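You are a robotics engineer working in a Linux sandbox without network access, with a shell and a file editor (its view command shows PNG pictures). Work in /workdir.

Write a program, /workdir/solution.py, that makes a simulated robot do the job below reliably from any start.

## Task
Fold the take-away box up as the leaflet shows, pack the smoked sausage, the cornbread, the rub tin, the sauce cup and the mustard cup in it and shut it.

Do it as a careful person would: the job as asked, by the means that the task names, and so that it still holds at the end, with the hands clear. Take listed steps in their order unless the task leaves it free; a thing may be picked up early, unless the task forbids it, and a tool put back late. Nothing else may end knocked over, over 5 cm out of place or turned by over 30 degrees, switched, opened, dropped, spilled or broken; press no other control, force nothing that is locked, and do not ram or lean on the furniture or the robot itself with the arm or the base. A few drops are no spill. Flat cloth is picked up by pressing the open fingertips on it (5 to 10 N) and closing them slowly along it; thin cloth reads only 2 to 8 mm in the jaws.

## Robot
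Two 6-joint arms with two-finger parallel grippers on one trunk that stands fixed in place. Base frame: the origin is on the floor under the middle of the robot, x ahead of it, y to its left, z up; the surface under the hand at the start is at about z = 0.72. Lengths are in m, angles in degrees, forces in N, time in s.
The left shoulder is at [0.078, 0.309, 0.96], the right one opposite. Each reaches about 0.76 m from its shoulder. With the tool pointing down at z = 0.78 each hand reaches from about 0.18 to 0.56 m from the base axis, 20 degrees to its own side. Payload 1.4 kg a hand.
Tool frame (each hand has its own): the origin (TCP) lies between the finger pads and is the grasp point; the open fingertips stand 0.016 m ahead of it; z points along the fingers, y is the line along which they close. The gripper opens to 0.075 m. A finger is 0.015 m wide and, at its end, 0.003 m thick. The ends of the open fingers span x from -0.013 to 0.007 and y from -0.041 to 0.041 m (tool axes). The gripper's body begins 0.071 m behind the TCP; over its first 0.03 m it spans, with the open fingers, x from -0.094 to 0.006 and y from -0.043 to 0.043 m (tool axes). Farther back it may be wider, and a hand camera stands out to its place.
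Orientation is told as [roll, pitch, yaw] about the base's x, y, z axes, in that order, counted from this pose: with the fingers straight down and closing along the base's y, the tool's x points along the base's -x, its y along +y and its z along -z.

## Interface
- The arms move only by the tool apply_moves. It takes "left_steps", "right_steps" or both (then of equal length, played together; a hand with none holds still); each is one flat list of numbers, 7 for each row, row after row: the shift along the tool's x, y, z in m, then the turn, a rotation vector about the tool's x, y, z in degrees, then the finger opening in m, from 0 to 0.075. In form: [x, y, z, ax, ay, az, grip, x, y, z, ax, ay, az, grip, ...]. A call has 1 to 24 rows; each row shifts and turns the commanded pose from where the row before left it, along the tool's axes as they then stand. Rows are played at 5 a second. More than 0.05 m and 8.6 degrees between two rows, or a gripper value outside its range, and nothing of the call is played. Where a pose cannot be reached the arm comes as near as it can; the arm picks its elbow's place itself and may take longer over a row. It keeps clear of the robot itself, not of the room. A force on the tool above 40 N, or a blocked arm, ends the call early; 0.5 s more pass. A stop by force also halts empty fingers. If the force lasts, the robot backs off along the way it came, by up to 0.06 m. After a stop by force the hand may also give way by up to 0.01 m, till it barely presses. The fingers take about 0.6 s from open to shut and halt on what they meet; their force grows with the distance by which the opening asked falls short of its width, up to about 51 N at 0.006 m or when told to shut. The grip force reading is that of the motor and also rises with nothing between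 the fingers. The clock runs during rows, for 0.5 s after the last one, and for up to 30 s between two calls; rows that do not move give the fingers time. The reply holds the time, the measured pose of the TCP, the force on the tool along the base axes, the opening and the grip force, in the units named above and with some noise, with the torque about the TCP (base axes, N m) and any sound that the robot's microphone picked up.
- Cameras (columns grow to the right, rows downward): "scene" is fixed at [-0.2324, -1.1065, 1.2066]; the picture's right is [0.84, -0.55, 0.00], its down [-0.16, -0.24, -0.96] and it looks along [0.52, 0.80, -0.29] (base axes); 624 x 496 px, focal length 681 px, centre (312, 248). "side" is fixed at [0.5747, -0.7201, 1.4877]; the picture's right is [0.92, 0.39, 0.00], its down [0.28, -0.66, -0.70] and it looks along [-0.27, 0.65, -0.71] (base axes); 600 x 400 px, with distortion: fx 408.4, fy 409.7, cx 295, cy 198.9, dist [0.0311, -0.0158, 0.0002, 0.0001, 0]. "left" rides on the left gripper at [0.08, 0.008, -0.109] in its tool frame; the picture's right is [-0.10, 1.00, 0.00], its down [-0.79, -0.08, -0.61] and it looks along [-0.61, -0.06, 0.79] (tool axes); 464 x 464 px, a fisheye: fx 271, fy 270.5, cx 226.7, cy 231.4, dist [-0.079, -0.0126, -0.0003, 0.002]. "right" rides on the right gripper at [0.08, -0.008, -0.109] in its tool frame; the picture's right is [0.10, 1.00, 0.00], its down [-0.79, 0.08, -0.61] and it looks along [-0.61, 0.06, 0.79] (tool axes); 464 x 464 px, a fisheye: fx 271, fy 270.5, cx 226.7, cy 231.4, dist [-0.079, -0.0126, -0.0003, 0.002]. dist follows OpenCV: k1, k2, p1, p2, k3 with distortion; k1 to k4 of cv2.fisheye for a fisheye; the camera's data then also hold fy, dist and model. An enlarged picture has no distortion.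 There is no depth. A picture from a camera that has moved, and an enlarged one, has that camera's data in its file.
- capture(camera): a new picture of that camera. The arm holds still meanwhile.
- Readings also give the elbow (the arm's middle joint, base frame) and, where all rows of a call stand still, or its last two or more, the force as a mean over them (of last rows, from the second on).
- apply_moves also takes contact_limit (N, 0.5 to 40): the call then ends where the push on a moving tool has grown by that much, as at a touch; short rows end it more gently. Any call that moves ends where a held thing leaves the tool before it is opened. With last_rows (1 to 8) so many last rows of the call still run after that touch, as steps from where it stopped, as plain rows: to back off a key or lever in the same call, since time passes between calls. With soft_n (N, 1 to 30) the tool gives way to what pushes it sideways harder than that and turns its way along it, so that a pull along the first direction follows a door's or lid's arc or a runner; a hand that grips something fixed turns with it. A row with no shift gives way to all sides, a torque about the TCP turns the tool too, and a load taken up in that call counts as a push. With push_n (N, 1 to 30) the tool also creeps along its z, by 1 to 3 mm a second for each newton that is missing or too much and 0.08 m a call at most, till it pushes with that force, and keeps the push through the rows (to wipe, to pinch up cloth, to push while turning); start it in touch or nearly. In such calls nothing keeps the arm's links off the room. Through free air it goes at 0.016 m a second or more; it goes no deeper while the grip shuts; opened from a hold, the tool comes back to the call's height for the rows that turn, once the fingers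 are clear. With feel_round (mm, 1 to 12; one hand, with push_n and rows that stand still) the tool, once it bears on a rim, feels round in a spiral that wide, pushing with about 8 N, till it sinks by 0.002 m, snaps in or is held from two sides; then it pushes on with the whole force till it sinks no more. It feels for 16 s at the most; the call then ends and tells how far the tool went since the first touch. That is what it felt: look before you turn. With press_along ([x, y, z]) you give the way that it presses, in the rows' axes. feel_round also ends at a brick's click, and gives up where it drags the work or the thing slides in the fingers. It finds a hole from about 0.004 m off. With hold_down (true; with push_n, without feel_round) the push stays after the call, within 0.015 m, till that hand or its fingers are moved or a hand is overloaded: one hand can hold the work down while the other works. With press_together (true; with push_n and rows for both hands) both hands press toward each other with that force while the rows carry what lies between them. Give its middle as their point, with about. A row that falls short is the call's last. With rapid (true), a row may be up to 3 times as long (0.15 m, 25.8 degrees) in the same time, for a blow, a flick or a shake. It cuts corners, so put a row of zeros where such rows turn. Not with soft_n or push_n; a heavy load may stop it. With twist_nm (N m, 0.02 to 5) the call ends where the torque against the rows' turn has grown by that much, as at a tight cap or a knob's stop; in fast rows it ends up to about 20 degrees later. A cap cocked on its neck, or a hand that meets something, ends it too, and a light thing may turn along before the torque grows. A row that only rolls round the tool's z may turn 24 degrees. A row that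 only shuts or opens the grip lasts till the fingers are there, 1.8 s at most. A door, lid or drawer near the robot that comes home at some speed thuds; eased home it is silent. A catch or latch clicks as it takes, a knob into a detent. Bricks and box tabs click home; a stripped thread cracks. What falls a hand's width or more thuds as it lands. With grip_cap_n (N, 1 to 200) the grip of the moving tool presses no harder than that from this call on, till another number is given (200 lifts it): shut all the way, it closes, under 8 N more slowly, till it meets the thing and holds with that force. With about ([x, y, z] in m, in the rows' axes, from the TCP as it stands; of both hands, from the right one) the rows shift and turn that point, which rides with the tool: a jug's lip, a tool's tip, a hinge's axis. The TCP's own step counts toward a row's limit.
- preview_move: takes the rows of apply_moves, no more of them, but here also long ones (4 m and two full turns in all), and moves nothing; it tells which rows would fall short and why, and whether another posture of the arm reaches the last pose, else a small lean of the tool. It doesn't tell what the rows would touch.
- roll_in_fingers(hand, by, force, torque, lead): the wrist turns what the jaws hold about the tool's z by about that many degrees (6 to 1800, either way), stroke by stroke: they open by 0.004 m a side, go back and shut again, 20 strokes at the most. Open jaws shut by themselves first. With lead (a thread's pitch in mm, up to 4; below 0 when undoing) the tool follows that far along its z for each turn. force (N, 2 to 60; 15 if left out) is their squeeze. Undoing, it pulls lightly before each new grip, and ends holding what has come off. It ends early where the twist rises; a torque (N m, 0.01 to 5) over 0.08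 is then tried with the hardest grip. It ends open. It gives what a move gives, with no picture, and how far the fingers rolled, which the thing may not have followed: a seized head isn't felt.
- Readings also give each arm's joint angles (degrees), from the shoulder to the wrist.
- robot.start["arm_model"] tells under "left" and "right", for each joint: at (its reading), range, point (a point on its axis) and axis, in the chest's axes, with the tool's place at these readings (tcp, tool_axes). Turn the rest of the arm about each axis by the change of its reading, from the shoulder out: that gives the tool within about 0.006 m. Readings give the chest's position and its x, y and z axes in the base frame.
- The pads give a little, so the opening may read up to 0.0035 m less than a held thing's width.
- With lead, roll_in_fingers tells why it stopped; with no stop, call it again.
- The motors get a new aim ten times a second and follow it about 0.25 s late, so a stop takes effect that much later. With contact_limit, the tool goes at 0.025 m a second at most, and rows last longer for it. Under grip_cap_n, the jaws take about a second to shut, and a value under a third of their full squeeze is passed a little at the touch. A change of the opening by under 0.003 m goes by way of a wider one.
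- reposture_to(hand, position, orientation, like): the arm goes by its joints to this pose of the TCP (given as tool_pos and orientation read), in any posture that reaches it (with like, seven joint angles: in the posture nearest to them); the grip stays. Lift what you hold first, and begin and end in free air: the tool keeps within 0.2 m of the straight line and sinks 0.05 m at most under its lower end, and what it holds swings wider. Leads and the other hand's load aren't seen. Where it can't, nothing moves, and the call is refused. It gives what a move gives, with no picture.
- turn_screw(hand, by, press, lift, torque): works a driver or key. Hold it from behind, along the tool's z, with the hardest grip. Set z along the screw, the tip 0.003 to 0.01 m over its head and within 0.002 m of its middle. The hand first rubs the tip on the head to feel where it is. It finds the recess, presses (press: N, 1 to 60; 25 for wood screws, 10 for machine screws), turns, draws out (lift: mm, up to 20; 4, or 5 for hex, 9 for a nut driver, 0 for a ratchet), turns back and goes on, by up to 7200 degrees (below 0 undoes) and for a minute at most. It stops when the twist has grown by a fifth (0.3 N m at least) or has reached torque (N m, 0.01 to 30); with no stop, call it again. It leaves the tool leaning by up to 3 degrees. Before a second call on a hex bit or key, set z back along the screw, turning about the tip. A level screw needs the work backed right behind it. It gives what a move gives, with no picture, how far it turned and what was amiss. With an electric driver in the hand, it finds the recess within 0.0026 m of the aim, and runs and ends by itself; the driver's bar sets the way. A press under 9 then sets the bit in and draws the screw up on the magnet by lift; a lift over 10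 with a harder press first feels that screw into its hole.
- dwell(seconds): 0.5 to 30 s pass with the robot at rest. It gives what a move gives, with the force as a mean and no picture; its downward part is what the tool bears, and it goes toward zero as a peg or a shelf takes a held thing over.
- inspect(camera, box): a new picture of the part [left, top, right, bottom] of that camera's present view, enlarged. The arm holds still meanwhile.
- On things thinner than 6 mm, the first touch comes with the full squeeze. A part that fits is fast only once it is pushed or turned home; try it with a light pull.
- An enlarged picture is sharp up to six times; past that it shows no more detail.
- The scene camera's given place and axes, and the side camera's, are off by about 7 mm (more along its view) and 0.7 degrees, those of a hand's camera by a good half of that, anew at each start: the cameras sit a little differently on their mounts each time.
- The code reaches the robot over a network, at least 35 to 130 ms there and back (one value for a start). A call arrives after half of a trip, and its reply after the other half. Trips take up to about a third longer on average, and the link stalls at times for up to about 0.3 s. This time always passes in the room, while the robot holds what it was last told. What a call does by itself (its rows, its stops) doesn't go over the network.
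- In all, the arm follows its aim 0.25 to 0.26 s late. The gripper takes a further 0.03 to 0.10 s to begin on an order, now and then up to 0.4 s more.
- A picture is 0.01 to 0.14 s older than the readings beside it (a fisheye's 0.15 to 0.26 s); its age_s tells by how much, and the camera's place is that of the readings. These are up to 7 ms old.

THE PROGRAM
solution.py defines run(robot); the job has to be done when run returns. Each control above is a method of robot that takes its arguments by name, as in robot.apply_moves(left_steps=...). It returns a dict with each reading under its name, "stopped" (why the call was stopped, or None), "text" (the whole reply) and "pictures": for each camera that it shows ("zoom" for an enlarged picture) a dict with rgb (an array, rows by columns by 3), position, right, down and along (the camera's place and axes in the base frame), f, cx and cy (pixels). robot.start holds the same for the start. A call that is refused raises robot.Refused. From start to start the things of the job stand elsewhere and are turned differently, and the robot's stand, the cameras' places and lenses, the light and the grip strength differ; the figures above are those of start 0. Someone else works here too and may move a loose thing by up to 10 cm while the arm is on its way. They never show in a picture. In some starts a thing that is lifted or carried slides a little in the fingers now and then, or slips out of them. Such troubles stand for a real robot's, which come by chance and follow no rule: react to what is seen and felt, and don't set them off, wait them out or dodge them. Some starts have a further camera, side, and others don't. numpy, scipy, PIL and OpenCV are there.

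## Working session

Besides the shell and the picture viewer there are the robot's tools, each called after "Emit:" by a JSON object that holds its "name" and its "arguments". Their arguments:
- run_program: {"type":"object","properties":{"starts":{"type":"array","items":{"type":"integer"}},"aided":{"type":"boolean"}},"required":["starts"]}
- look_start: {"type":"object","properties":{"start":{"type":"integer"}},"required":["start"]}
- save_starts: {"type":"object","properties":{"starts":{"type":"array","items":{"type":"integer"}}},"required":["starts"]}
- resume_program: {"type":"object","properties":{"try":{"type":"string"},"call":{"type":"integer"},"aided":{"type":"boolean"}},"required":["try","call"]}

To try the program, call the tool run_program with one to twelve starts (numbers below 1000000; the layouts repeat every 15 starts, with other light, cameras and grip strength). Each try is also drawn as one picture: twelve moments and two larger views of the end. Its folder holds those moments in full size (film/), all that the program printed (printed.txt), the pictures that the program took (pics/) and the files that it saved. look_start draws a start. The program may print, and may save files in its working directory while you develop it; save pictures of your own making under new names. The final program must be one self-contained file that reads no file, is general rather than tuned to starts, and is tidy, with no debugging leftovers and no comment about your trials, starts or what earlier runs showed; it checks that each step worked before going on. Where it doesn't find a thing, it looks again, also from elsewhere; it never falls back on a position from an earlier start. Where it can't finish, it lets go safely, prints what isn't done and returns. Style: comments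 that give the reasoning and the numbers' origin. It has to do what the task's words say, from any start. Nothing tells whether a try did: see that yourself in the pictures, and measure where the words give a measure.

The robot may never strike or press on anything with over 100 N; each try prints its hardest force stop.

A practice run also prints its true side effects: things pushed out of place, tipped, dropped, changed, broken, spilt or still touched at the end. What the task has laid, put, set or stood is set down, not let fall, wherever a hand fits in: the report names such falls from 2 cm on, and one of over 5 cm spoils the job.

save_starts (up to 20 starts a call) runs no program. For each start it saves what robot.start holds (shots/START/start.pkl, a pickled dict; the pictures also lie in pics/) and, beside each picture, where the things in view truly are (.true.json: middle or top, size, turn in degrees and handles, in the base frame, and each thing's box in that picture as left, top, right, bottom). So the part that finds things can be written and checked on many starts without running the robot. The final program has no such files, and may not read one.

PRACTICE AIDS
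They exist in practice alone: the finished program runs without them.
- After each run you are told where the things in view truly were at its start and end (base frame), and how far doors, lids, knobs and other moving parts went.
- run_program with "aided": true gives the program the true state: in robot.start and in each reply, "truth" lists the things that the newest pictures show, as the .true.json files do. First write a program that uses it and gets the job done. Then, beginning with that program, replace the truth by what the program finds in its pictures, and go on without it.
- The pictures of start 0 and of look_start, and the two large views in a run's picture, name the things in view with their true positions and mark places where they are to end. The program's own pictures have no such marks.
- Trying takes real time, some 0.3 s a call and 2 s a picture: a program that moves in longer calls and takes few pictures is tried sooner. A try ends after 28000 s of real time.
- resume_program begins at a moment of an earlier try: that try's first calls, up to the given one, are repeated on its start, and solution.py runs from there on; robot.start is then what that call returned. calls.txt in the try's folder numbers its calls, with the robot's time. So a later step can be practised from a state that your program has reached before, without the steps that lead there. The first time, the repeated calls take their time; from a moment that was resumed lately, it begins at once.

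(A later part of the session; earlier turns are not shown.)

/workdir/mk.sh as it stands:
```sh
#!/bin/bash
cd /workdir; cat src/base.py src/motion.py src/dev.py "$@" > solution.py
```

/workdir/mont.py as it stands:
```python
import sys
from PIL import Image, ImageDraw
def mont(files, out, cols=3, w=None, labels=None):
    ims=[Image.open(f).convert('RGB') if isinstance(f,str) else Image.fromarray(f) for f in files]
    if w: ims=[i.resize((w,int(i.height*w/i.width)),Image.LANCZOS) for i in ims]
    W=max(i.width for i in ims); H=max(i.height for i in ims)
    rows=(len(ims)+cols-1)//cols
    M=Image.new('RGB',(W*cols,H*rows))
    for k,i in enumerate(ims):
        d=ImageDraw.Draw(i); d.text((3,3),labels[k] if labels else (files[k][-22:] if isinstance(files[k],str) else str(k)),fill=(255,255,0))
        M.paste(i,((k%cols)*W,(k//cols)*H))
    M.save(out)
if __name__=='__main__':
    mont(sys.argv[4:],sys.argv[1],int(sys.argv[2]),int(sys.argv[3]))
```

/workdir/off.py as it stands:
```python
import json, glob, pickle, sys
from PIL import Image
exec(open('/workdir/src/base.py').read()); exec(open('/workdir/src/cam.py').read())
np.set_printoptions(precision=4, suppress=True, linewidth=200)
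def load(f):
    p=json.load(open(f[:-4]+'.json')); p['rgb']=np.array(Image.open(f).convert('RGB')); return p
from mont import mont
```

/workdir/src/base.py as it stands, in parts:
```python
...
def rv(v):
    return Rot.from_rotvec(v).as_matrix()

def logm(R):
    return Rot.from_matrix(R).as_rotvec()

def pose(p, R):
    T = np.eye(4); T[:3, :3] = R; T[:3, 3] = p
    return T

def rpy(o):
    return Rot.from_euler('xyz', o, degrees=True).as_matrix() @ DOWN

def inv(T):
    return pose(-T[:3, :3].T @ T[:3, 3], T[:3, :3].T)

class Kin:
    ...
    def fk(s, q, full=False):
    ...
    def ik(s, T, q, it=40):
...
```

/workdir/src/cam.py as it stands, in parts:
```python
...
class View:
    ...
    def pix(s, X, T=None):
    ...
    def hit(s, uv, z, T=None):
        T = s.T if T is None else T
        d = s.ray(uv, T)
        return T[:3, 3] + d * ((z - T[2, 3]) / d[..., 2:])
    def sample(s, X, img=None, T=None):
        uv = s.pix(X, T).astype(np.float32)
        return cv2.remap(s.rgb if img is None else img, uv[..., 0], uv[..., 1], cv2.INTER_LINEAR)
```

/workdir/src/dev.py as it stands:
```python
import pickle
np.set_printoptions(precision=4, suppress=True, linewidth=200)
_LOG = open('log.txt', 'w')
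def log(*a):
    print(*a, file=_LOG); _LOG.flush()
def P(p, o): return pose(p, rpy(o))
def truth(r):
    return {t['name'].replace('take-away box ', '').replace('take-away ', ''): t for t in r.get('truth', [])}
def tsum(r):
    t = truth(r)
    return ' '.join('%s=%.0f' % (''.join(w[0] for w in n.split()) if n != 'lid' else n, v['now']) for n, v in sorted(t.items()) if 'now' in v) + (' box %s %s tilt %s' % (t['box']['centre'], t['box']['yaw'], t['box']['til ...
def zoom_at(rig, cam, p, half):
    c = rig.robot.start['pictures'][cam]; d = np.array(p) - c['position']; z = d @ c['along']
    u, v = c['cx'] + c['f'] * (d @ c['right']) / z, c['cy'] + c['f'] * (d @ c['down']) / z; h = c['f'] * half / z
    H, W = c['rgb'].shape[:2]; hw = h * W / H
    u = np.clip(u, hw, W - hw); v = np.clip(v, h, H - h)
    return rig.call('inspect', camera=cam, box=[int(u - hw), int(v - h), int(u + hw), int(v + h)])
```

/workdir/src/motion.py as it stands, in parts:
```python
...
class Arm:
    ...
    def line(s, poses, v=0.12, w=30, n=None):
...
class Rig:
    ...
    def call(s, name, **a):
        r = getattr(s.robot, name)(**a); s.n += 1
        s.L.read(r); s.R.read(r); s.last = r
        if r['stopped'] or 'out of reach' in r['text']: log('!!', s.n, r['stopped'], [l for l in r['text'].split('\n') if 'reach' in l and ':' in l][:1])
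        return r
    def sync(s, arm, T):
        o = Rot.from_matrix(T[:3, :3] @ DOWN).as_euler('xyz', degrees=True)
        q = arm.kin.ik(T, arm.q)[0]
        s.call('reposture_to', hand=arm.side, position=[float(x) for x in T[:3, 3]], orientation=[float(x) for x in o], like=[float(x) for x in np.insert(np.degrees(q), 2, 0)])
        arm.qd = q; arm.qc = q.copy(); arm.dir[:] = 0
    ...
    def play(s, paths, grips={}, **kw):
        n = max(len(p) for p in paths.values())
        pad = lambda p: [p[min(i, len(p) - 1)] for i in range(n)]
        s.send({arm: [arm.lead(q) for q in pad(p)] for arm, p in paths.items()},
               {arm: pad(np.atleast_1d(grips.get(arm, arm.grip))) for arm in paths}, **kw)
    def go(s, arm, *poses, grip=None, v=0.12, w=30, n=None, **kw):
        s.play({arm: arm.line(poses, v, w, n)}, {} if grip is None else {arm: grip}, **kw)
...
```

View /workdir/tmp/a.png

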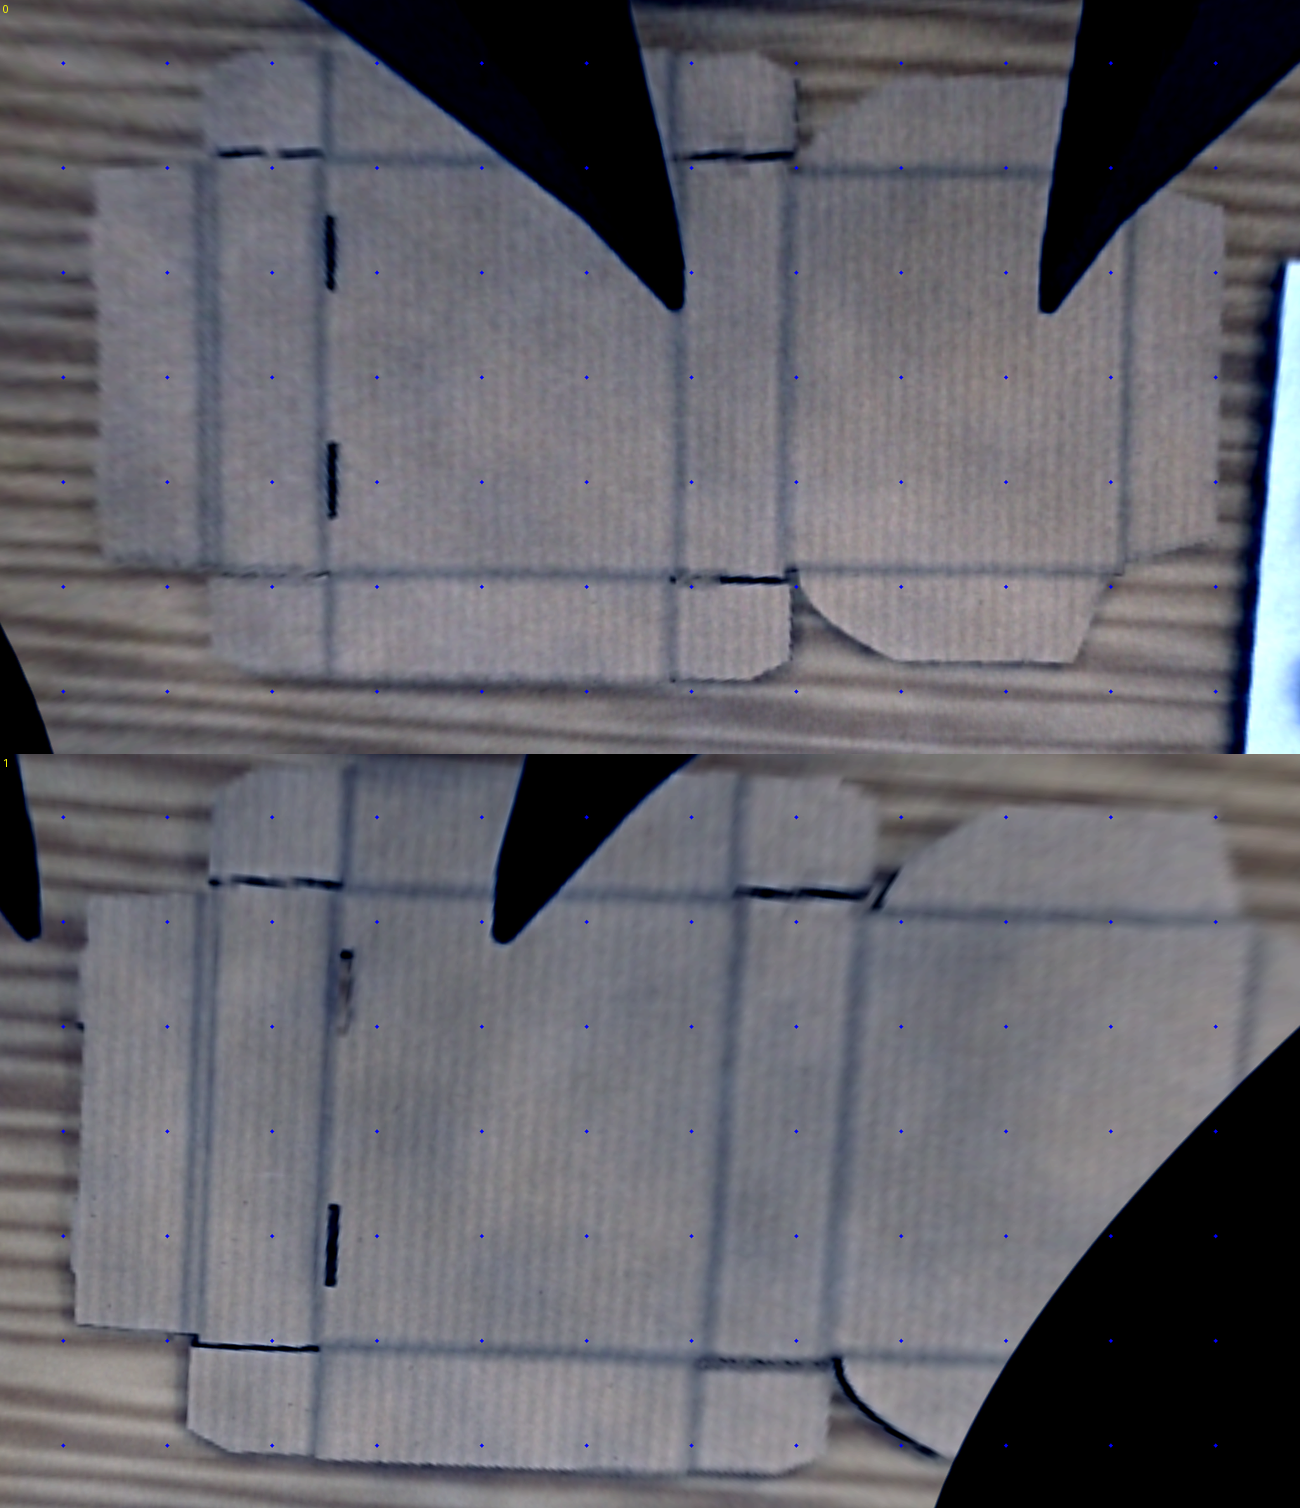

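```bash
cd /workdir; cat > tmp/fit0.py <<'EOF'
import sys; sys.path.insert(0,'/workdir')
from off import *
from scipy.ndimage import gaussian_filter1d as g1
from scipy.optimize import least_squares
SEG=[]
for s in (1,-1):
    SEG+=[((s*.1015,-.08),(s*.1015,.08)),((s*.108,.0857),(s*.15,.0857)),((s*.108,-.0857),(s*.15,-.0857)),((s*.097,.155),(s*.097,.295))]
SEG+=[((-.095,.089),(.095,.089)),((-.09,.142),(.09,.142)),((-.088,.31),(.088,.31)),((-.028,-.089),(.028,-.089)),((-.097,-.089),(-.077,-.089)),((.077,-.089),(.097,-.089)),((-.092,-.1455),(.092,-.1455))]
C=[];Tn=[]
for a,b in SEG:
    a=np.array(a);b=np.array(b);l=np.linalg.norm(b-a);n=max(1,round(l/0.02))
    for i in range(n): C.append(np.r_[a+(b-a)*(i+.5)/n,0.003]);Tn.append(np.r_[(b-a)/n,0])
C=np.array(C);Tn=np.array(Tn);N=np.cross([0,0,1],Tn);N/=np.linalg.norm(N,axis=1)[:,None]
def fit(v,B):
    T0=inv(B)@v.T; g=np.log(v.rgb.astype(np.float32).mean(-1)+5); bad=cv2.dilate((v.rgb.max(-1)<85).astype(np.uint8),np.ones((3,3))); bad=cv2.morphologyEx(bad,cv2.MORPH_OPEN,np.ones((9,9))).astype(np.float32)
    def TT(x): return pose(T0[:3,3]+x[:3],rv(x[3:])@T0[:3,:3])
    best=None; rng=np.random.default_rng(0)
    for trial in range(12):
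        x=np.r_[0,0,0,rng.normal(0,0.04,3)*(trial>0)]
        for W in (0.022,0.014,0.008,0.005,0.003):
            o=np.arange(-W-0.008,W+0.008,0.0005); t=np.linspace(-.5,.5,7)
            X=C[:,None,None]+N[:,None,None]*o[None,:,None,None]+Tn[:,None,None]*t[None,None,:,None]
            T=TT(x); uv=v.pix(X,T); Xr=X.reshape(len(C),-1,3)
            pr=v.sample(Xr,g,T).reshape(X.shape[:3]).mean(-1); b=v.sample(Xr,bad,T).reshape(X.shape[:3]).max(-1)+((uv<3)|(uv>460)).any((-1,-2))
            r=g1(pr,3.6,order=2,axis=1)*13; r[g1(b*1.,6,axis=1)>0.02]=0; r[:,np.abs(o)>W]=0; r=np.where(r>0.08,0,r)
            k=(r*np.exp(-.5*(o/W)**2)).argmax(1); s=r[np.arange(len(C)),k]; ok=s>0.008
            if ok.sum()<8: break
            obs=v.pix(C+N*o[k][:,None],T)[ok]
            def res(x):
                return np.r_[((v.hit(obs,0.003,TT(x))-C[ok])*N[ok]).sum(1)/(W/5), x[:3]/0.02, x[3:]/0.1]
            x=least_squares(res,x,loss='cauchy').x
        else:
            e=res(x)[:-6]*W/5; sc=np.exp(-.5*(e/0.001)**2).sum()
            if best is None or sc>best[0]: best=(sc,x,ok.sum(),np.median(np.abs(e)))
    return best,B@TT(best[1])
if __name__=='__main__':
    d='runs/006_start1/pics/'
    B=pose([0.479,-0.0102,0.72],rv([0,0,np.radians(180.3)]))
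    ys=np.arange(-0.22,0.37,0.00025); xs=np.arange(-0.17,0.17,0.00025)
    G=np.stack([*np.meshgrid(xs,ys,indexing='ij'),np.full((len(xs),len(ys)),0.003)],-1)@B[:3,:3].T+B[:3,3]
    acc=0;ws=0
    for f in sorted(glob.glob(d+'*right.png'))+sorted(glob.glob(d+'*left.png')):
        v=View(load(f)); 
        try: (sc,x,n,e),T=fit(v,B)
        except Exception as ex: print(f,ex); continue
        sg=1 if 'left' in f else -1
        tcp_c=np.array([0,-0.008*0,0]); Rm=np.array([[-0.1*sg,1,0],[-0.79,-0.08*sg,-0.61],[-0.61,-0.06*sg,0.79]]).T
        M=pose([0.08,0.008*sg,-0.109],Rot.from_matrix(Rm).as_matrix()); A=v.T@inv(M); Bt=T@inv(M)
        print(f[-13:],'%.0f/%d %.2fmm'%(sc,n,e*1e3),'tcp',A[:3,3],'d(mm)',np.round((Bt[:3,3]-A[:3,3])*1e3,1),'rot',np.round(np.degrees(logm(Bt[:3,:3]@A[:3,:3].T)),1),'tool',np.round(np.degrees(logm(A[:3,:3].T@Bt[:3,:3])),1))
        if sc>20:
            im=v.sample(G,None,T).astype(float); dist=np.linalg.norm(G-T[:3,3],axis=-1); good=cv2.erode(1-cv2.morphologyEx((v.rgb.max(-1)<90).astype(np.uint8),cv2.MORPH_OPEN,np.ones((7,7))),np.ones((11,11))).astype(np.float32)
            w=v.sample(G,good,T)*((T[2,3]-0.72)/dist)**4/dist**4; acc=acc+im*w[...,None]; ws=ws+w
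    im=acc/(ws[...,None]+1e-9); im=np.clip((im-[125,95,55])*3,0,255).astype(np.uint8); Image.fromarray(im).save('tmp/mosaic.png')
    for y in np.arange(-0.21,0.37,0.01):
        for x in np.arange(-0.16,0.165,0.01): cv2.circle(im,(round((y+0.22)/0.00025),round((x+0.17)/0.00025)),3 if (round(x*100)%5==0 and round(y*100)%5==0) else 1,(0,0,255),-1)
    Image.fromarray(im).resize((1888,1088)).save('tmp/a.png')
EOF
time python3 tmp/fit0.py
```

```text
000_right.png 54/62 0.41mm tcp [ 0.2912 -0.1587  0.9888] d(mm) [-1.9  4.9 10.8] rot [-0.9  0.8  0.5] tool [ 0.9  0.8 -0.5]
007_right.png 55/67 0.46mm tcp [ 0.4187 -0.1997  0.9203] d(mm) [-1.5  0.9 12.4] rot [-0.1  1.5  0.5] tool [ 0.2  1.5 -0.5]
011_right.png 56/65 0.47mm tcp [ 0.4513 -0.0983  0.861 ] d(mm) [-2.8 -3.6  9.2] rot [-0.5  0.1  1. ] tool [ 0.2  0.3 -1. ]
016_right.png 47/53 0.15mm tcp [ 0.5018 -0.097   0.8434] d(mm) [-6.8 -6.   4.7] rot [-1.   0.6  0.9] tool [ 0.   1.  -1.1]
021_right.png 43/49 0.35mm tcp [ 0.3486 -0.0503  0.8402] d(mm) [ 0.7 -3.7  7.8] rot [-0.8  0.7  0.2] tool [ 0.8  0.7 -0.2]
025_right.png 48/54 0.10mm tcp [ 0.419  -0.1487  0.8408] d(mm) [-0.6 -6.8 11.4] rot [0.6 0.2 1.1] tool [-0.6  0.7 -0.8]
030_right.png 44/49 0.10mm tcp [ 0.4174 -0.1495  0.8398] d(mm) [ 0.7  1.5 10. ] rot [-0.2  1.7  0.1] tool [ 0.2  1.4 -1. ]
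035_right.png 48/51 0.05mm tcp [ 0.4483 -0.2009  0.8393] d(mm) [ 0.9 -2.3  9.9] rot [0.2 1.4 1.7] tool [-1.4 -0.2 -1.7]
039_right.png 50/54 0.05mm tcp [ 0.4489 -0.1991  0.8396] d(mm) [-0.8 -0.1 10.8] rot [0.6 1.4 1.6] tool [ 0.5  1.4 -1.6]
043_right.png 52/56 0.05mm tcp [ 0.3479 -0.3004  0.9501] d(mm) [-1.5  0.4 12.9] rot [0.9 0.8 1.6] tool [-0.9  0.8 -1.6]
/000_left.png 25/27 0.21mm tcp [0.2809 0.431  0.9756] d(mm) [ -9.  -35.    3.1] rot [ 1.9 -0.3  4. ] tool [-1.8 -0.3 -4.1]
/048_left.png 51/64 0.29mm tcp [0.4202 0.098  0.9207] d(mm) [  7.2   4.2 -12. ] rot [1.4 1.9 2.6] tool [-1.8  1.9 -2.3]
/053_left.png 46/58 0.28mm tcp [0.449  0.0997 0.86  ] d(mm) [  7.2  -2.7 -10. ] rot [0.8 1.5 1.6] tool [-0.2  1.7 -1.6]
/057_left.png 46/54 0.27mm tcp [0.4986 0.0501 0.8366] d(mm) [ 10.4   0.9 -13.9] rot [0.6 2.2 1.9] tool [-0.4  2.2 -1.9]
/062_left.png 41/50 0.41mm tcp [0.3492 0.0508 0.8409] d(mm) [  9.5   5.5 -13.9] rot [1.9 2.  2.8] tool [-1.9  2.  -2.9]
real	0m24.546s
user	0m22.596s
sys	0m2.297s
```

View /workdir/tmp/a.png

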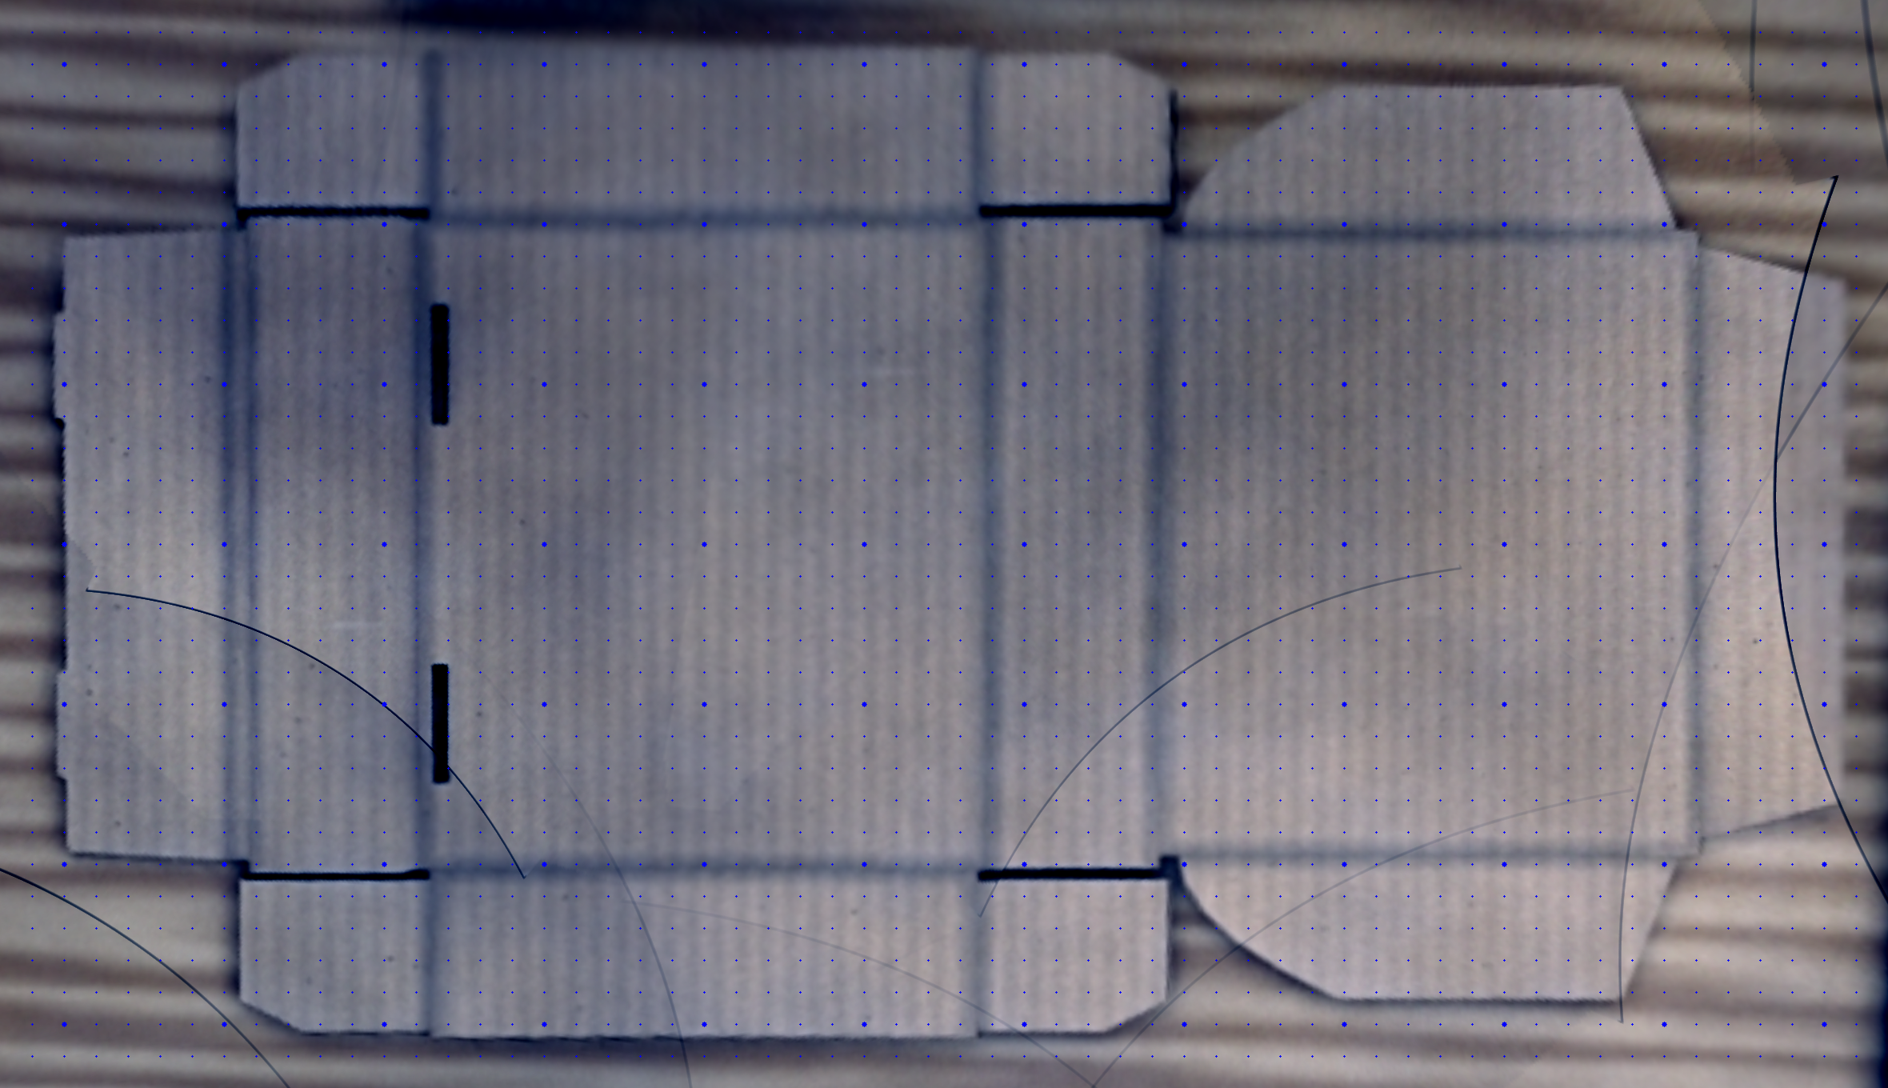

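```bash
cd /workdir
cat > t3.py <<'EOF'
def run(robot):
    rig=Rig(robot); L,R=rig.L,rig.R; rng=np.random.default_rng(1)
    b=truth(robot.start)['box']['centre']
    rig.sync(L,P([0.33,0.38,0.92],[0,0,0])); rig.sync(R,P([0.33,-0.38,0.92],[0,0,0]))
    data=[]
    for arm,sg in ((R,-1),(L,1)):
        k=0
        while k<30:
            if k%3==2:
                T=arm.kin.fk(arm.qd+np.radians(rng.choice([-1.5,1.5],6)))
            else:
                T=pose([b[0]+rng.uniform(-.12,.05),b[1]+rng.uniform(-.08,.08)+sg*0.05,rng.uniform(.82,.88)],rv([0,0,np.radians(rng.uniform(-50,50)-sg*30)])@rpy([rng.uniform(-25,25)-sg*10,rng.uniform(-35,8),0])@rv([0,0,np.radians(rng.uniform(-50,50))]))
            try: p=arm.line([T],0.2,35)
            except RuntimeError: continue
            if (np.array(p)<arm.kin.lim[:,0]+0.06).any() or (np.array(p)>arm.kin.lim[:,1]-0.06).any() or p[-1][2]<0.4: continue
            rig.play({arm:p+[p[-1]]*2}); k+=1
            r=rig.call('capture',camera=arm.side); data.append((arm.side,arm.q.copy(),arm.qc.copy(),arm.T.copy(),r['pictures'][arm.side]))
        rig.go(arm,P([0.33,sg*0.38,0.92],[0,0,0]))
    pickle.dump((robot.start,data),open('cal.pkl','wb'))
EOF
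./mk.sh t3.py
```

```text
(no output)
```

Emit:
{"name": "run_program", "arguments": {"starts": [7,5], "aided": true}}

```text
start 7: the program ran to its end; ended at 158 s after 124 calls; force stops 0; side effects: none; picture: runs/007_start7/film.png
truly, at the start (base frame, m): take-away box middle [0.418, -0.008, 0.721], turned -179.0 degrees; smoked sausage middle [0.302, 0.27, 0.739], turned -102.0 degrees; take-away box inside top [0.418, -0.009, 0.723], turned -179.0 degrees; cornbread middle [0.327, 0.388, 0.741], turned 168.0 degrees; rub tin middle [0.532, -0.447, 0.739], turned -91.0 degrees; sauce cup middle [0.362, -0.442, 0.742], turned -91.0 degrees; mustard cup middle [0.447, -0.445, 0.742], turned -91.0 degrees; take-away box lid middle [0.423, -0.234, 0.721], turned to 0.0 degrees (shut 90.0, open 0.0); take-away box right lid wing middle [0.305, -0.24, 0.721], turned to 0.0 degrees (shut 90.0, open 0.0); take-away box lid flap middle [0.425, -0.34, 0.721], turned to 0.0 degrees (shut 90.0, open 0.0); take-away box back wall middle [0.42, -0.123, 0.721], turned to -0.0 degrees (shut 90.0, open 0.0); take-away box right back ear middle [0.292, -0.126, 0.721], turned to 0.0 degrees (shut 90.0, open 0.0); serving board middle [0.312, 0.314, 0.725], turned 168.0 degrees; take-away box left lid wing middle [0.541, -0.235, 0.721], turned to 0.0 degrees (shut 90.0, open 0.0); sauce board middle [0.447, -0.445, 0.724], turned -91.0 degrees; take-away box left back ear middle [0.548, -0.12, 0.721], turned to 0.0 degrees (shut 90.0, open 0.0)
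truly, at the end (base frame, m): take-away box middle [0.418, -0.008, 0.721], turned -179.0 degrees; smoked sausage middle [0.302, 0.27, 0.739], turned -102.0 degrees; take-away box inside top [0.418, -0.009, 0.723], turned -179.0 degrees; cornbread middle [0.327, 0.388, 0.741], turned 168.0 degrees; rub tin middle [0.532, -0.447, 0.739], turned -91.0 degrees; sauce cup middle [0.362, -0.442, 0.742], turned -91.0 degrees; mustard cup middle [0.447, -0.445, 0.742], turned -91.0 degrees; serving board middle [0.312, 0.314, 0.725], turned 168.0 degrees; take-away box lid flap middle [0.425, -0.34, 0.721], turned to 0.0 degrees (shut 90.0, open 0.0); sauce board middle [0.447, -0.445, 0.724], turned -91.0 degrees; take-away box right lid wing middle [0.305, -0.24, 0.721], turned to 0.0 degrees (shut 90.0, open 0.0); take-away box lid middle [0.423, -0.234, 0.721], turned to 0.0 degrees (shut 90.0, open 0.0); take-away box inner wall middle [0.414, 0.167, 0.721], turned to -0.0 degrees (shut 90.0, open 0.0); take-away box wall top middle [0.414, 0.138, 0.721], turned to -0.0 degrees (shut 90.0, open 0.0); take-away box left lid wing middle [0.541, -0.235, 0.721], turned to 0.0 degrees (shut 90.0, open 0.0); take-away box right back ear middle [0.292, -0.126, 0.721], turned to 0.0 degrees (shut 90.0, open 0.0)
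truly, parts that move: take-away box lid turns from 90 (shut) to 0 (open) degrees: 0 at the start, 0 to 0 on the way, 0 at the end; take-away box right lid wing turns from 90 (shut) to 0 (open) degrees: 0 at the start, 0 to 0 on the way, 0 at the end; take-away box lid flap turns from 90 (shut) to 0 (open) degrees: 0 at the start, 0 to 0 on the way, 0 at the end; take-away box back wall turns from 90 (shut) to 0 (open) degrees: -0 at the start, -0 to -0 on the way, -0 at the end; take-away box right back ear turns from 90 (shut) to 0 (open) degrees: 0 at the start, 0 to 0 on the way, 0 at the end; take-away box left lid wing turns from 90 (shut) to 0 (open) degrees: 0 at the start, 0 to 0 on the way, 0 at the end; take-away box left back ear turns from 90 (shut) to 0 (open) degrees: 0 at the start, 0 to 0 on the way, 0 at the end; take-away box inner wall turns from 90 (shut) to 0 (open) degrees: -0 at the start, -0 to -0 on the way, -0 at the end

start 5: the program ran to its end; ended at 149 s after 124 calls; force stops 0; side effects: none; picture: runs/007_start5/film.png
truly, at the start (base frame, m): take-away box middle [0.45, -0.016, 0.721], turned -175.0 degrees; smoked sausage middle [0.361, 0.318, 0.739], turned 168.0 degrees; take-away box inside top [0.45, -0.018, 0.723], turned -175.0 degrees; cornbread middle [0.479, 0.293, 0.741], turned 78.0 degrees; rub tin middle [0.501, -0.447, 0.739], turned -97.0 degrees; sauce cup middle [0.332, -0.426, 0.742], turned -97.0 degrees; mustard cup middle [0.416, -0.437, 0.742], turned -97.0 degrees; take-away box right lid wing middle [0.352, -0.255, 0.721], turned to 0.0 degrees (shut 90.0, open 0.0); take-away box lid flap middle [0.478, -0.347, 0.721], turned to 0.0 degrees (shut 90.0, open 0.0); take-away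 box lid middle [0.469, -0.242, 0.721], turned to 0.0 degrees (shut 90.0, open 0.0); sauce board middle [0.416, -0.437, 0.724], turned -97.0 degrees; take-away box right front ear middle [0.313, 0.087, 0.721], turned to -0.0 degrees (shut 90.0, open 0.0); take-away box right back ear middle [0.332, -0.142, 0.721], turned to 0.0 degrees (shut 90.0, open 0.0); take-away box right side middle [0.322, -0.027, 0.721], turned to 0.0 degrees (shut 90.0, open 0.0); take-away box back wall middle [0.46, -0.132, 0.721], turned to -0.0 degrees (shut 90.0, open 0.0); take-away box left lid wing middle [0.587, -0.235, 0.721], turned to 0.0 degrees (shut 90.0, open 0.0)
truly, at the end (base frame, m): take-away box middle [0.45, -0.016, 0.721], turned -175.0 degrees; smoked sausage middle [0.361, 0.318, 0.739], turned 168.0 degrees; take-away box inside top [0.45, -0.018, 0.723], turned -175.0 degrees; cornbread middle [0.479, 0.293, 0.741], turned 78.0 degrees; rub tin middle [0.501, -0.447, 0.739], turned -97.0 degrees; sauce cup middle [0.332, -0.426, 0.742], turned -97.0 degrees; mustard cup middle [0.416, -0.437, 0.742], turned -97.0 degrees; serving board middle [0.405, 0.308, 0.725], turned 78.0 degrees; sauce board middle [0.416, -0.437, 0.724], turned -97.0 degrees; take-away box right lid wing middle [0.352, -0.255, 0.721], turned to 0.0 degrees (shut 90.0, open 0.0); take-away box lid flap middle [0.478, -0.347, 0.721], turned to 0.0 degrees (shut 90.0, open 0.0); take-away box lid middle [0.469, -0.242, 0.721], turned to 0.0 degrees (shut 90.0, open 0.0); take-away box right back ear middle [0.332, -0.142, 0.721], turned to 0.0 degrees (shut 90.0, open 0.0); take-away box inner wall middle [0.435, 0.158, 0.721], turned to -0.0 degrees (shut 90.0, open 0.0); take-away box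 wall top middle [0.438, 0.129, 0.721], turned to -0.0 degrees (shut 90.0, open 0.0); take-away box back wall middle [0.46, -0.132, 0.721], turned to -0.0 degrees (shut 90.0, open 0.0)
truly, parts that move: take-away box right lid wing turns from 90 (shut) to 0 (open) degrees: 0 at the start, 0 to 0 on the way, 0 at the end; take-away box lid flap turns from 90 (shut) to 0 (open) degrees: 0 at the start, 0 to 0 on the way, 0 at the end; take-away box lid turns from 90 (shut) to 0 (open) degrees: 0 at the start, 0 to 0 on the way, 0 at the end; take-away box right front ear turns from 90 (shut) to 0 (open) degrees: -0 at the start, -0 to -0 on the way, -0 at the end; take-away box right back ear turns from 90 (shut) to 0 (open) degrees: 0 at the start, 0 to 0 on the way, 0 at the end; take-away box right side turns from 90 (shut) to 0 (open) degrees: 0 at the start, 0 to 0 on the way, 0 at the end; take-away box back wall turns from 90 (shut) to 0 (open) degrees: -0 at the start, -0 to -0 on the way, -0 at the end; take-away box left lid wing turns from 90 (shut) to 0 (open) degrees: 0 at the start, 0 to 0 on the way, 0 at the end
```

```bash
cd /workdir; ls runs; cat runs/007*/log.txt
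```

```text
002_start0
003_start1
004_start1
004_start5
005_start1
006_start1
007_start5
007_start7
```

```bash
cd /workdir
cat > tmp/fit1.py <<'EOF'
import sys; sys.path.insert(0,'/workdir'); sys.path.insert(0,'/workdir/tmp')
from fit0 import *
s=int(sys.argv[1])
start,data=pickle.load(open(f'runs/007_start{s}/cal.pkl','rb'))
b=[t for t in start['truth'] if t['name']=='take-away box'][0]
fl=[t for t in start['truth'] if t['name']=='take-away box lid flap'][0]['pivot']
yaw=np.arctan2(fl[1]-b['centre'][1],fl[0]-b['centre'][0])-np.pi/2
B=pose([*b['centre'][:2],0.72],rv([0,0,yaw]))
out=[]
for side,q,qc,T,pic in data:
    v=View(pic)
    try: (sc,x,n,e),Tc=fit(v,B)
    except Exception as ex: continue
    out.append((side,q,qc,T,v.T,Tc,sc,n,e))
pickle.dump((start['arm_model'],start['chest position'],B,out),open(f'tmp/cal{s}.pkl','wb'))
print([(int(o[6]),round(o[8]*1e3,2)) for o in out])
EOF
export OMP_NUM_THREADS=1; (python3 tmp/fit1.py 5 & python3 tmp/fit1.py 7; wait) 2>&1 | sed 's/np.float64//g'
```

```text
[(34, (0.12)), (41, (0.28)), (42, (0.24)), (51, (0.09)), (30, (0.14)), (25, (0.09)), (40, (0.06)), (43, (0.19)), (46, (0.2)), (49, (0.06)), (32, (0.35)), (34, (0.05)), (21, (0.03)), (38, (0.08)), (35, (0.08)), (59, (0.07)), (54, (0.05)), (52, (0.04)), (48, (0.1)), (53, (0.12)), (48, (0.16)), (30, (0.08)), (34, (0.34)), (24, (0.12)), (43, (0.25)), (41, (0.09)), (37, (0.07)), (49, (0.08)), (36, (0.21)), (36, (0.37)), (47, (0.26)), (51, (0.12)), (48, (0.18)), (42, (0.34)), (50, (0.38)), (48, (0.36)), (42, (0.35)), (48, (0.16)), (43, (0.1)), (38, (0.05)), (42, (0.37)), (41, (0.07)), (40, (0.23)), (45, (0.28)), (36, (0.17)), (62, (0.35)), (41, (0.33)), (45, (0.08)), (39, (0.26)), (45, (0.08)), (48, (0.11)), (46, (0.42)), (46, (0.22)), (42, (0.22)), (46, (0.03)), (49, (0.31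)), (51, (0.44)), (44, (0.42)), (47, (0.27)), (44, (0.31))]
[(41, (0.35)), (40, (0.32)), (42, (0.41)), (54, (0.46)), (35, (0.15)), (29, (0.3)), (43, (0.33)), (44, (0.38)), (47, (0.46)), (50, (0.36)), (37, (0.06)), (38, (0.09)), (28, (0.04)), (43, (0.45)), (40, (0.27)), (58, (0.35)), (57, (0.39)), (55, (0.24)), (49, (0.46)), (60, (0.38)), (60, (0.39)), (37, (0.42)), (42, (0.45)), (39, (0.29)), (44, (0.34)), (53, (0.05)), (50, (0.18)), (37, (0.21)), (57, (0.3)), (58, (0.34)), (44, (0.09)), (43, (0.36)), (44, (0.39)), (50, (0.4)), (45, (0.02)), (42, (0.09)), (10, (0.68)), (30, (0.07)), (34, (0.24)), (28, (0.14)), (36, (0.2)), (41, (0.13)), (19, (0.1)), (29, (0.3)), (31, (0.45)), (42, (0.06)), (43, (0.16)), (35, (0.18)), (29, (0.48)), (30, (0.44)), (29, (0.13)), (35, (0.31)), (31, (0.24)), (28, (0.1)), (36, (0.45)), (40, (0.1)), (43, (0.15)), (48, (0.04)), (35, (0.27)), (30, (0.22))]
```

```bash
cd /workdir; cat > tmp/fit2.py <<'EOF'
import sys; sys.path.insert(0,'/workdir')
from off import *
from scipy.optimize import least_squares
np.set_printoptions(precision=2)
def grav(k,q):
    T,J,P=k.fk(q,True); A=J[3:].T
    ms=[(1.3,(P[1]+P[2])/2,1),(1.0,(P[2]+P[3])/2,2),(0.45,P[3]*.5+P[4]*.5,3),(0.4,P[5],4),(0.7,T[:3,3]+T[:3,:3]@[-.043,0,-.1],5)]
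    return np.array([sum(np.cross(c-P[j],[0,0,-9.81*m])@A[j] for m,c,l in ms if l>=j) for j in range(6)])
for s in (5,7):
    am,cp,B,out=pickle.load(open(f'tmp/cal{s}.pkl','rb'))
    for side in ('right','left'):
        k=Kin({'arm_model':am,'chest position':cp},side)
        D=[o for o in out if o[0]==side and o[6]>27]
        M=inv(D[0][3])@D[0][4]
        Ms=[inv(o[3])@o[4] for o in D]; M=pose(np.mean([m[:3,3] for m in Ms],0),Rot.from_matrix([m[:3,:3] for m in Ms]).mean().as_matrix())
        qs=[k.ik(o[4]@inv(M),o[1])[0] for o in D]; G=np.array([grav(k,q) for q in qs]); S=np.array([np.clip((o[2]-q)/np.radians(.4),-1,1) for o,q in zip(D,qs)])
        print(s,side,len(D),'mount',M[:3,3]*1e3,'G range',G.min(0),G.max(0))
        for name,use in (('off',(0,0,0)),('+grav',(1,0,0)),('+dir',(1,1,0)),('+sgnG',(1,1,1))):
            def res(x,pr=True):
                r=[]
                dB=pose([x[30],x[31],0],np.eye(3))@B@pose([0,0,0],rv([0,0,x[32]]))@inv(B)
                for o,q,g,sg in zip(D,qs,G,S):
                    T=k.fk(q+x[:6]+use[0]*x[12:18]*g+use[1]*x[18:24]*sg+use[2]*x[24:30]*np.tanh(g/0.03))
                    O=dB@o[5]@inv(pose(M[:3,3]+x[6:9],rv(x[9:12])@M[:3,:3]))
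                    r.append(np.r_[(O[:3,3]-T[:3,3])/0.001,logm(O[:3,:3]@T[:3,:3].T)/0.005])
                if not pr: return np.array(r)
                return np.r_[np.ravel(r),x[:6]/0.03,x[6:9]/0.004,x[9:12]/0.007,x[12:18]/[.01,.003,.003,.01,.01,.01],x[18:30]/0.01,x[30:32]/.0005,x[32]/.003]
            x=least_squares(res,np.zeros(33),loss='soft_l1').x; r=res(x,False)
            print('  ',name,'rms mm',np.sqrt((r[:,:3]**2).mean(0)),'deg',np.sqrt((r[:,3:]**2).mean(0))*.286)
            if name in('+dir','+sgnG'): print('      off',np.degrees(x[:6]),'mnt',x[6:9]*1e3,np.degrees(x[9:12]),'\n      grav',np.degrees(x[12:18]),'dir',np.degrees(x[18:24]),'sg',np.degrees(x[24:30]))
EOF
python3 tmp/fit2.py
```

```text
5 right 30 mount [  79.85   -7.4  -109.41] G range [ 0.    7.79  4.47 -0.12 -0.2  -0.  ] [ 0.   12.61  5.59  1.03  0.39  0.  ]
   off rms mm [2.05 1.75 1.97] deg [0.61 0.37 0.29]
   +grav rms mm [1.74 1.78 1.98] deg [0.62 0.39 0.29]
   +dir rms mm [1.48 1.71 1.67] deg [0.62 0.35 0.19]
      off [-0.54  1.94 -2.47  1.39  0.21 -0.17] mnt [ 2.33  3.2  -7.58] [-0.07 -0.31 -0.06] 
      grav [-0.   -0.06  0.33  0.   -0.53 -0.  ] dir [-0.27 -0.11  0.02 -0.07 -0.17 -0.12] sg [-0. -0. -0. -0. -0. -0.]
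   +sgnG rms mm [1.46 1.66 1.7 ] deg [0.61 0.35 0.19]
      off [-0.53  1.89 -2.37  1.37  0.23 -0.18] mnt [ 2.21  3.14 -7.69] [-0.1  -0.29 -0.06] 
      grav [ 0.   -0.07  0.35 -0.26 -0.65 -0.  ] dir [-0.27 -0.1   0.01 -0.07 -0.16 -0.12] sg [-0.    0.15 -0.16  0.14  0.03 -0.13]
5 left 28 mount [  79.78    7.7  -109.62] G range [ 0.    7.02  4.15 -0.16 -0.18 -0.  ] [ 0.   12.59  5.53  0.9   0.34  0.  ]
   off rms mm [5.19 2.09 7.28] deg [1.63 1.71 0.41]
   +grav rms mm [4.58 2.01 7.15] deg [1.62 1.86 0.39]
   +dir rms mm [4.4  2.21 6.77] deg [1.65 1.9  0.32]
      off [-0.96 -0.29 -1.79  2.05 -0.46 -0.68] mnt [-1.79 -2.28 -1.92] [0.23 0.05 0.07] 
      grav [-0.    0.01  0.56  0.05  0.35 -0.01] dir [-0.18 -0.15 -0.01 -0.03 -0.18 -0.19] sg [-0. -0. -0. -0. -0. -0.]
   +sgnG rms mm [4.37 2.21 6.78] deg [1.65 1.9  0.32]
      off [-0.97 -0.25 -1.63  2.03 -0.46 -0.68] mnt [-1.79 -2.26 -1.97] [0.22 0.06 0.07] 
      grav [ 0.    0.01  0.55  0.03  0.38 -0.01] dir [-0.19 -0.15 -0.01 -0.03 -0.18 -0.2 ] sg [ 0.   -0.03 -0.13  0.03 -0.01 -0.58]
7 right 27 mount [  79.86   -8.49 -109.8 ] G range [ 0.    7.09  4.35 -0.06 -0.2  -0.  ] [ 0.   12.59  5.52  1.04  0.39  0.  ]
   off rms mm [1.68 1.12 1.76] deg [0.5  0.43 0.44]
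   +grav rms mm [1.62 1.14 1.77] deg [0.51 0.43 0.44]
   +dir rms mm [1.5  0.97 1.42] deg [0.44 0.4  0.25]
      off [-0.43 -0.25  0.23 -1.02 -1.11 -1.03] mnt [ 2.89 -0.53 -2.58] [ 0.2  -0.24 -0.03] 
      grav [ 0.    0.05  0.07 -0.01 -0.27  0.  ] dir [-0.18 -0.13 -0.01 -0.09 -0.23 -0.24] sg [ 0. -0.  0.  0. -0. -0.]
   +sgnG rms mm [1.4  0.98 1.44] deg [0.43 0.42 0.25]
      off [-0.43 -0.2   0.23 -1.11 -1.09 -1.01] mnt [ 2.89 -0.51 -2.65] [ 0.18 -0.26 -0.03] 
      grav [-0.    0.05  0.06 -0.04 -0.21  0.  ] dir [-0.19 -0.13 -0.01 -0.09 -0.22 -0.24] sg [ 0.   -0.02  0.03  0.1  -0.01  0.04]
7 left 30 mount [  80.38    7.68 -109.75] G range [ 0.    6.43  4.45 -0.34 -0.09 -0.  ] [ 0.   12.01  5.71  1.11  0.39  0.  ]
   off rms mm [2.15 1.89 6.08] deg [1.31 0.56 0.41]
   +grav rms mm [2.08 1.7  6.05] deg [1.28 0.44 0.42]
   +dir rms mm [2.08 1.06 5.95] deg [1.31 0.42 0.25]
      off [-0.84 -1.87  1.78 -0.76 -1.25  3.94] mnt [-1.3  -0.54  3.76] [-0.11  0.1  -0.06] 
      grav [-0.    0.1  -0.07  0.88  1.46 -0.  ] dir [-0.24 -0.07  0.01 -0.1  -0.16 -0.23] sg [-0.  0.  0.  0. -0.  0.]
   +sgnG rms mm [2.11 1.03 5.94] deg [1.31 0.41 0.25]
      off [-0.86 -1.74  1.75 -0.78 -1.28  3.92] mnt [-1.29 -0.62  3.78] [-0.11  0.13 -0.06] 
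      grav [ 0.    0.1  -0.09  0.71  1.17 -0.  ] dir [-0.23 -0.07  0.02 -0.11 -0.15 -0.23] sg [ 0.   -0.14  0.14  0.11  0.09 -0.02]
```

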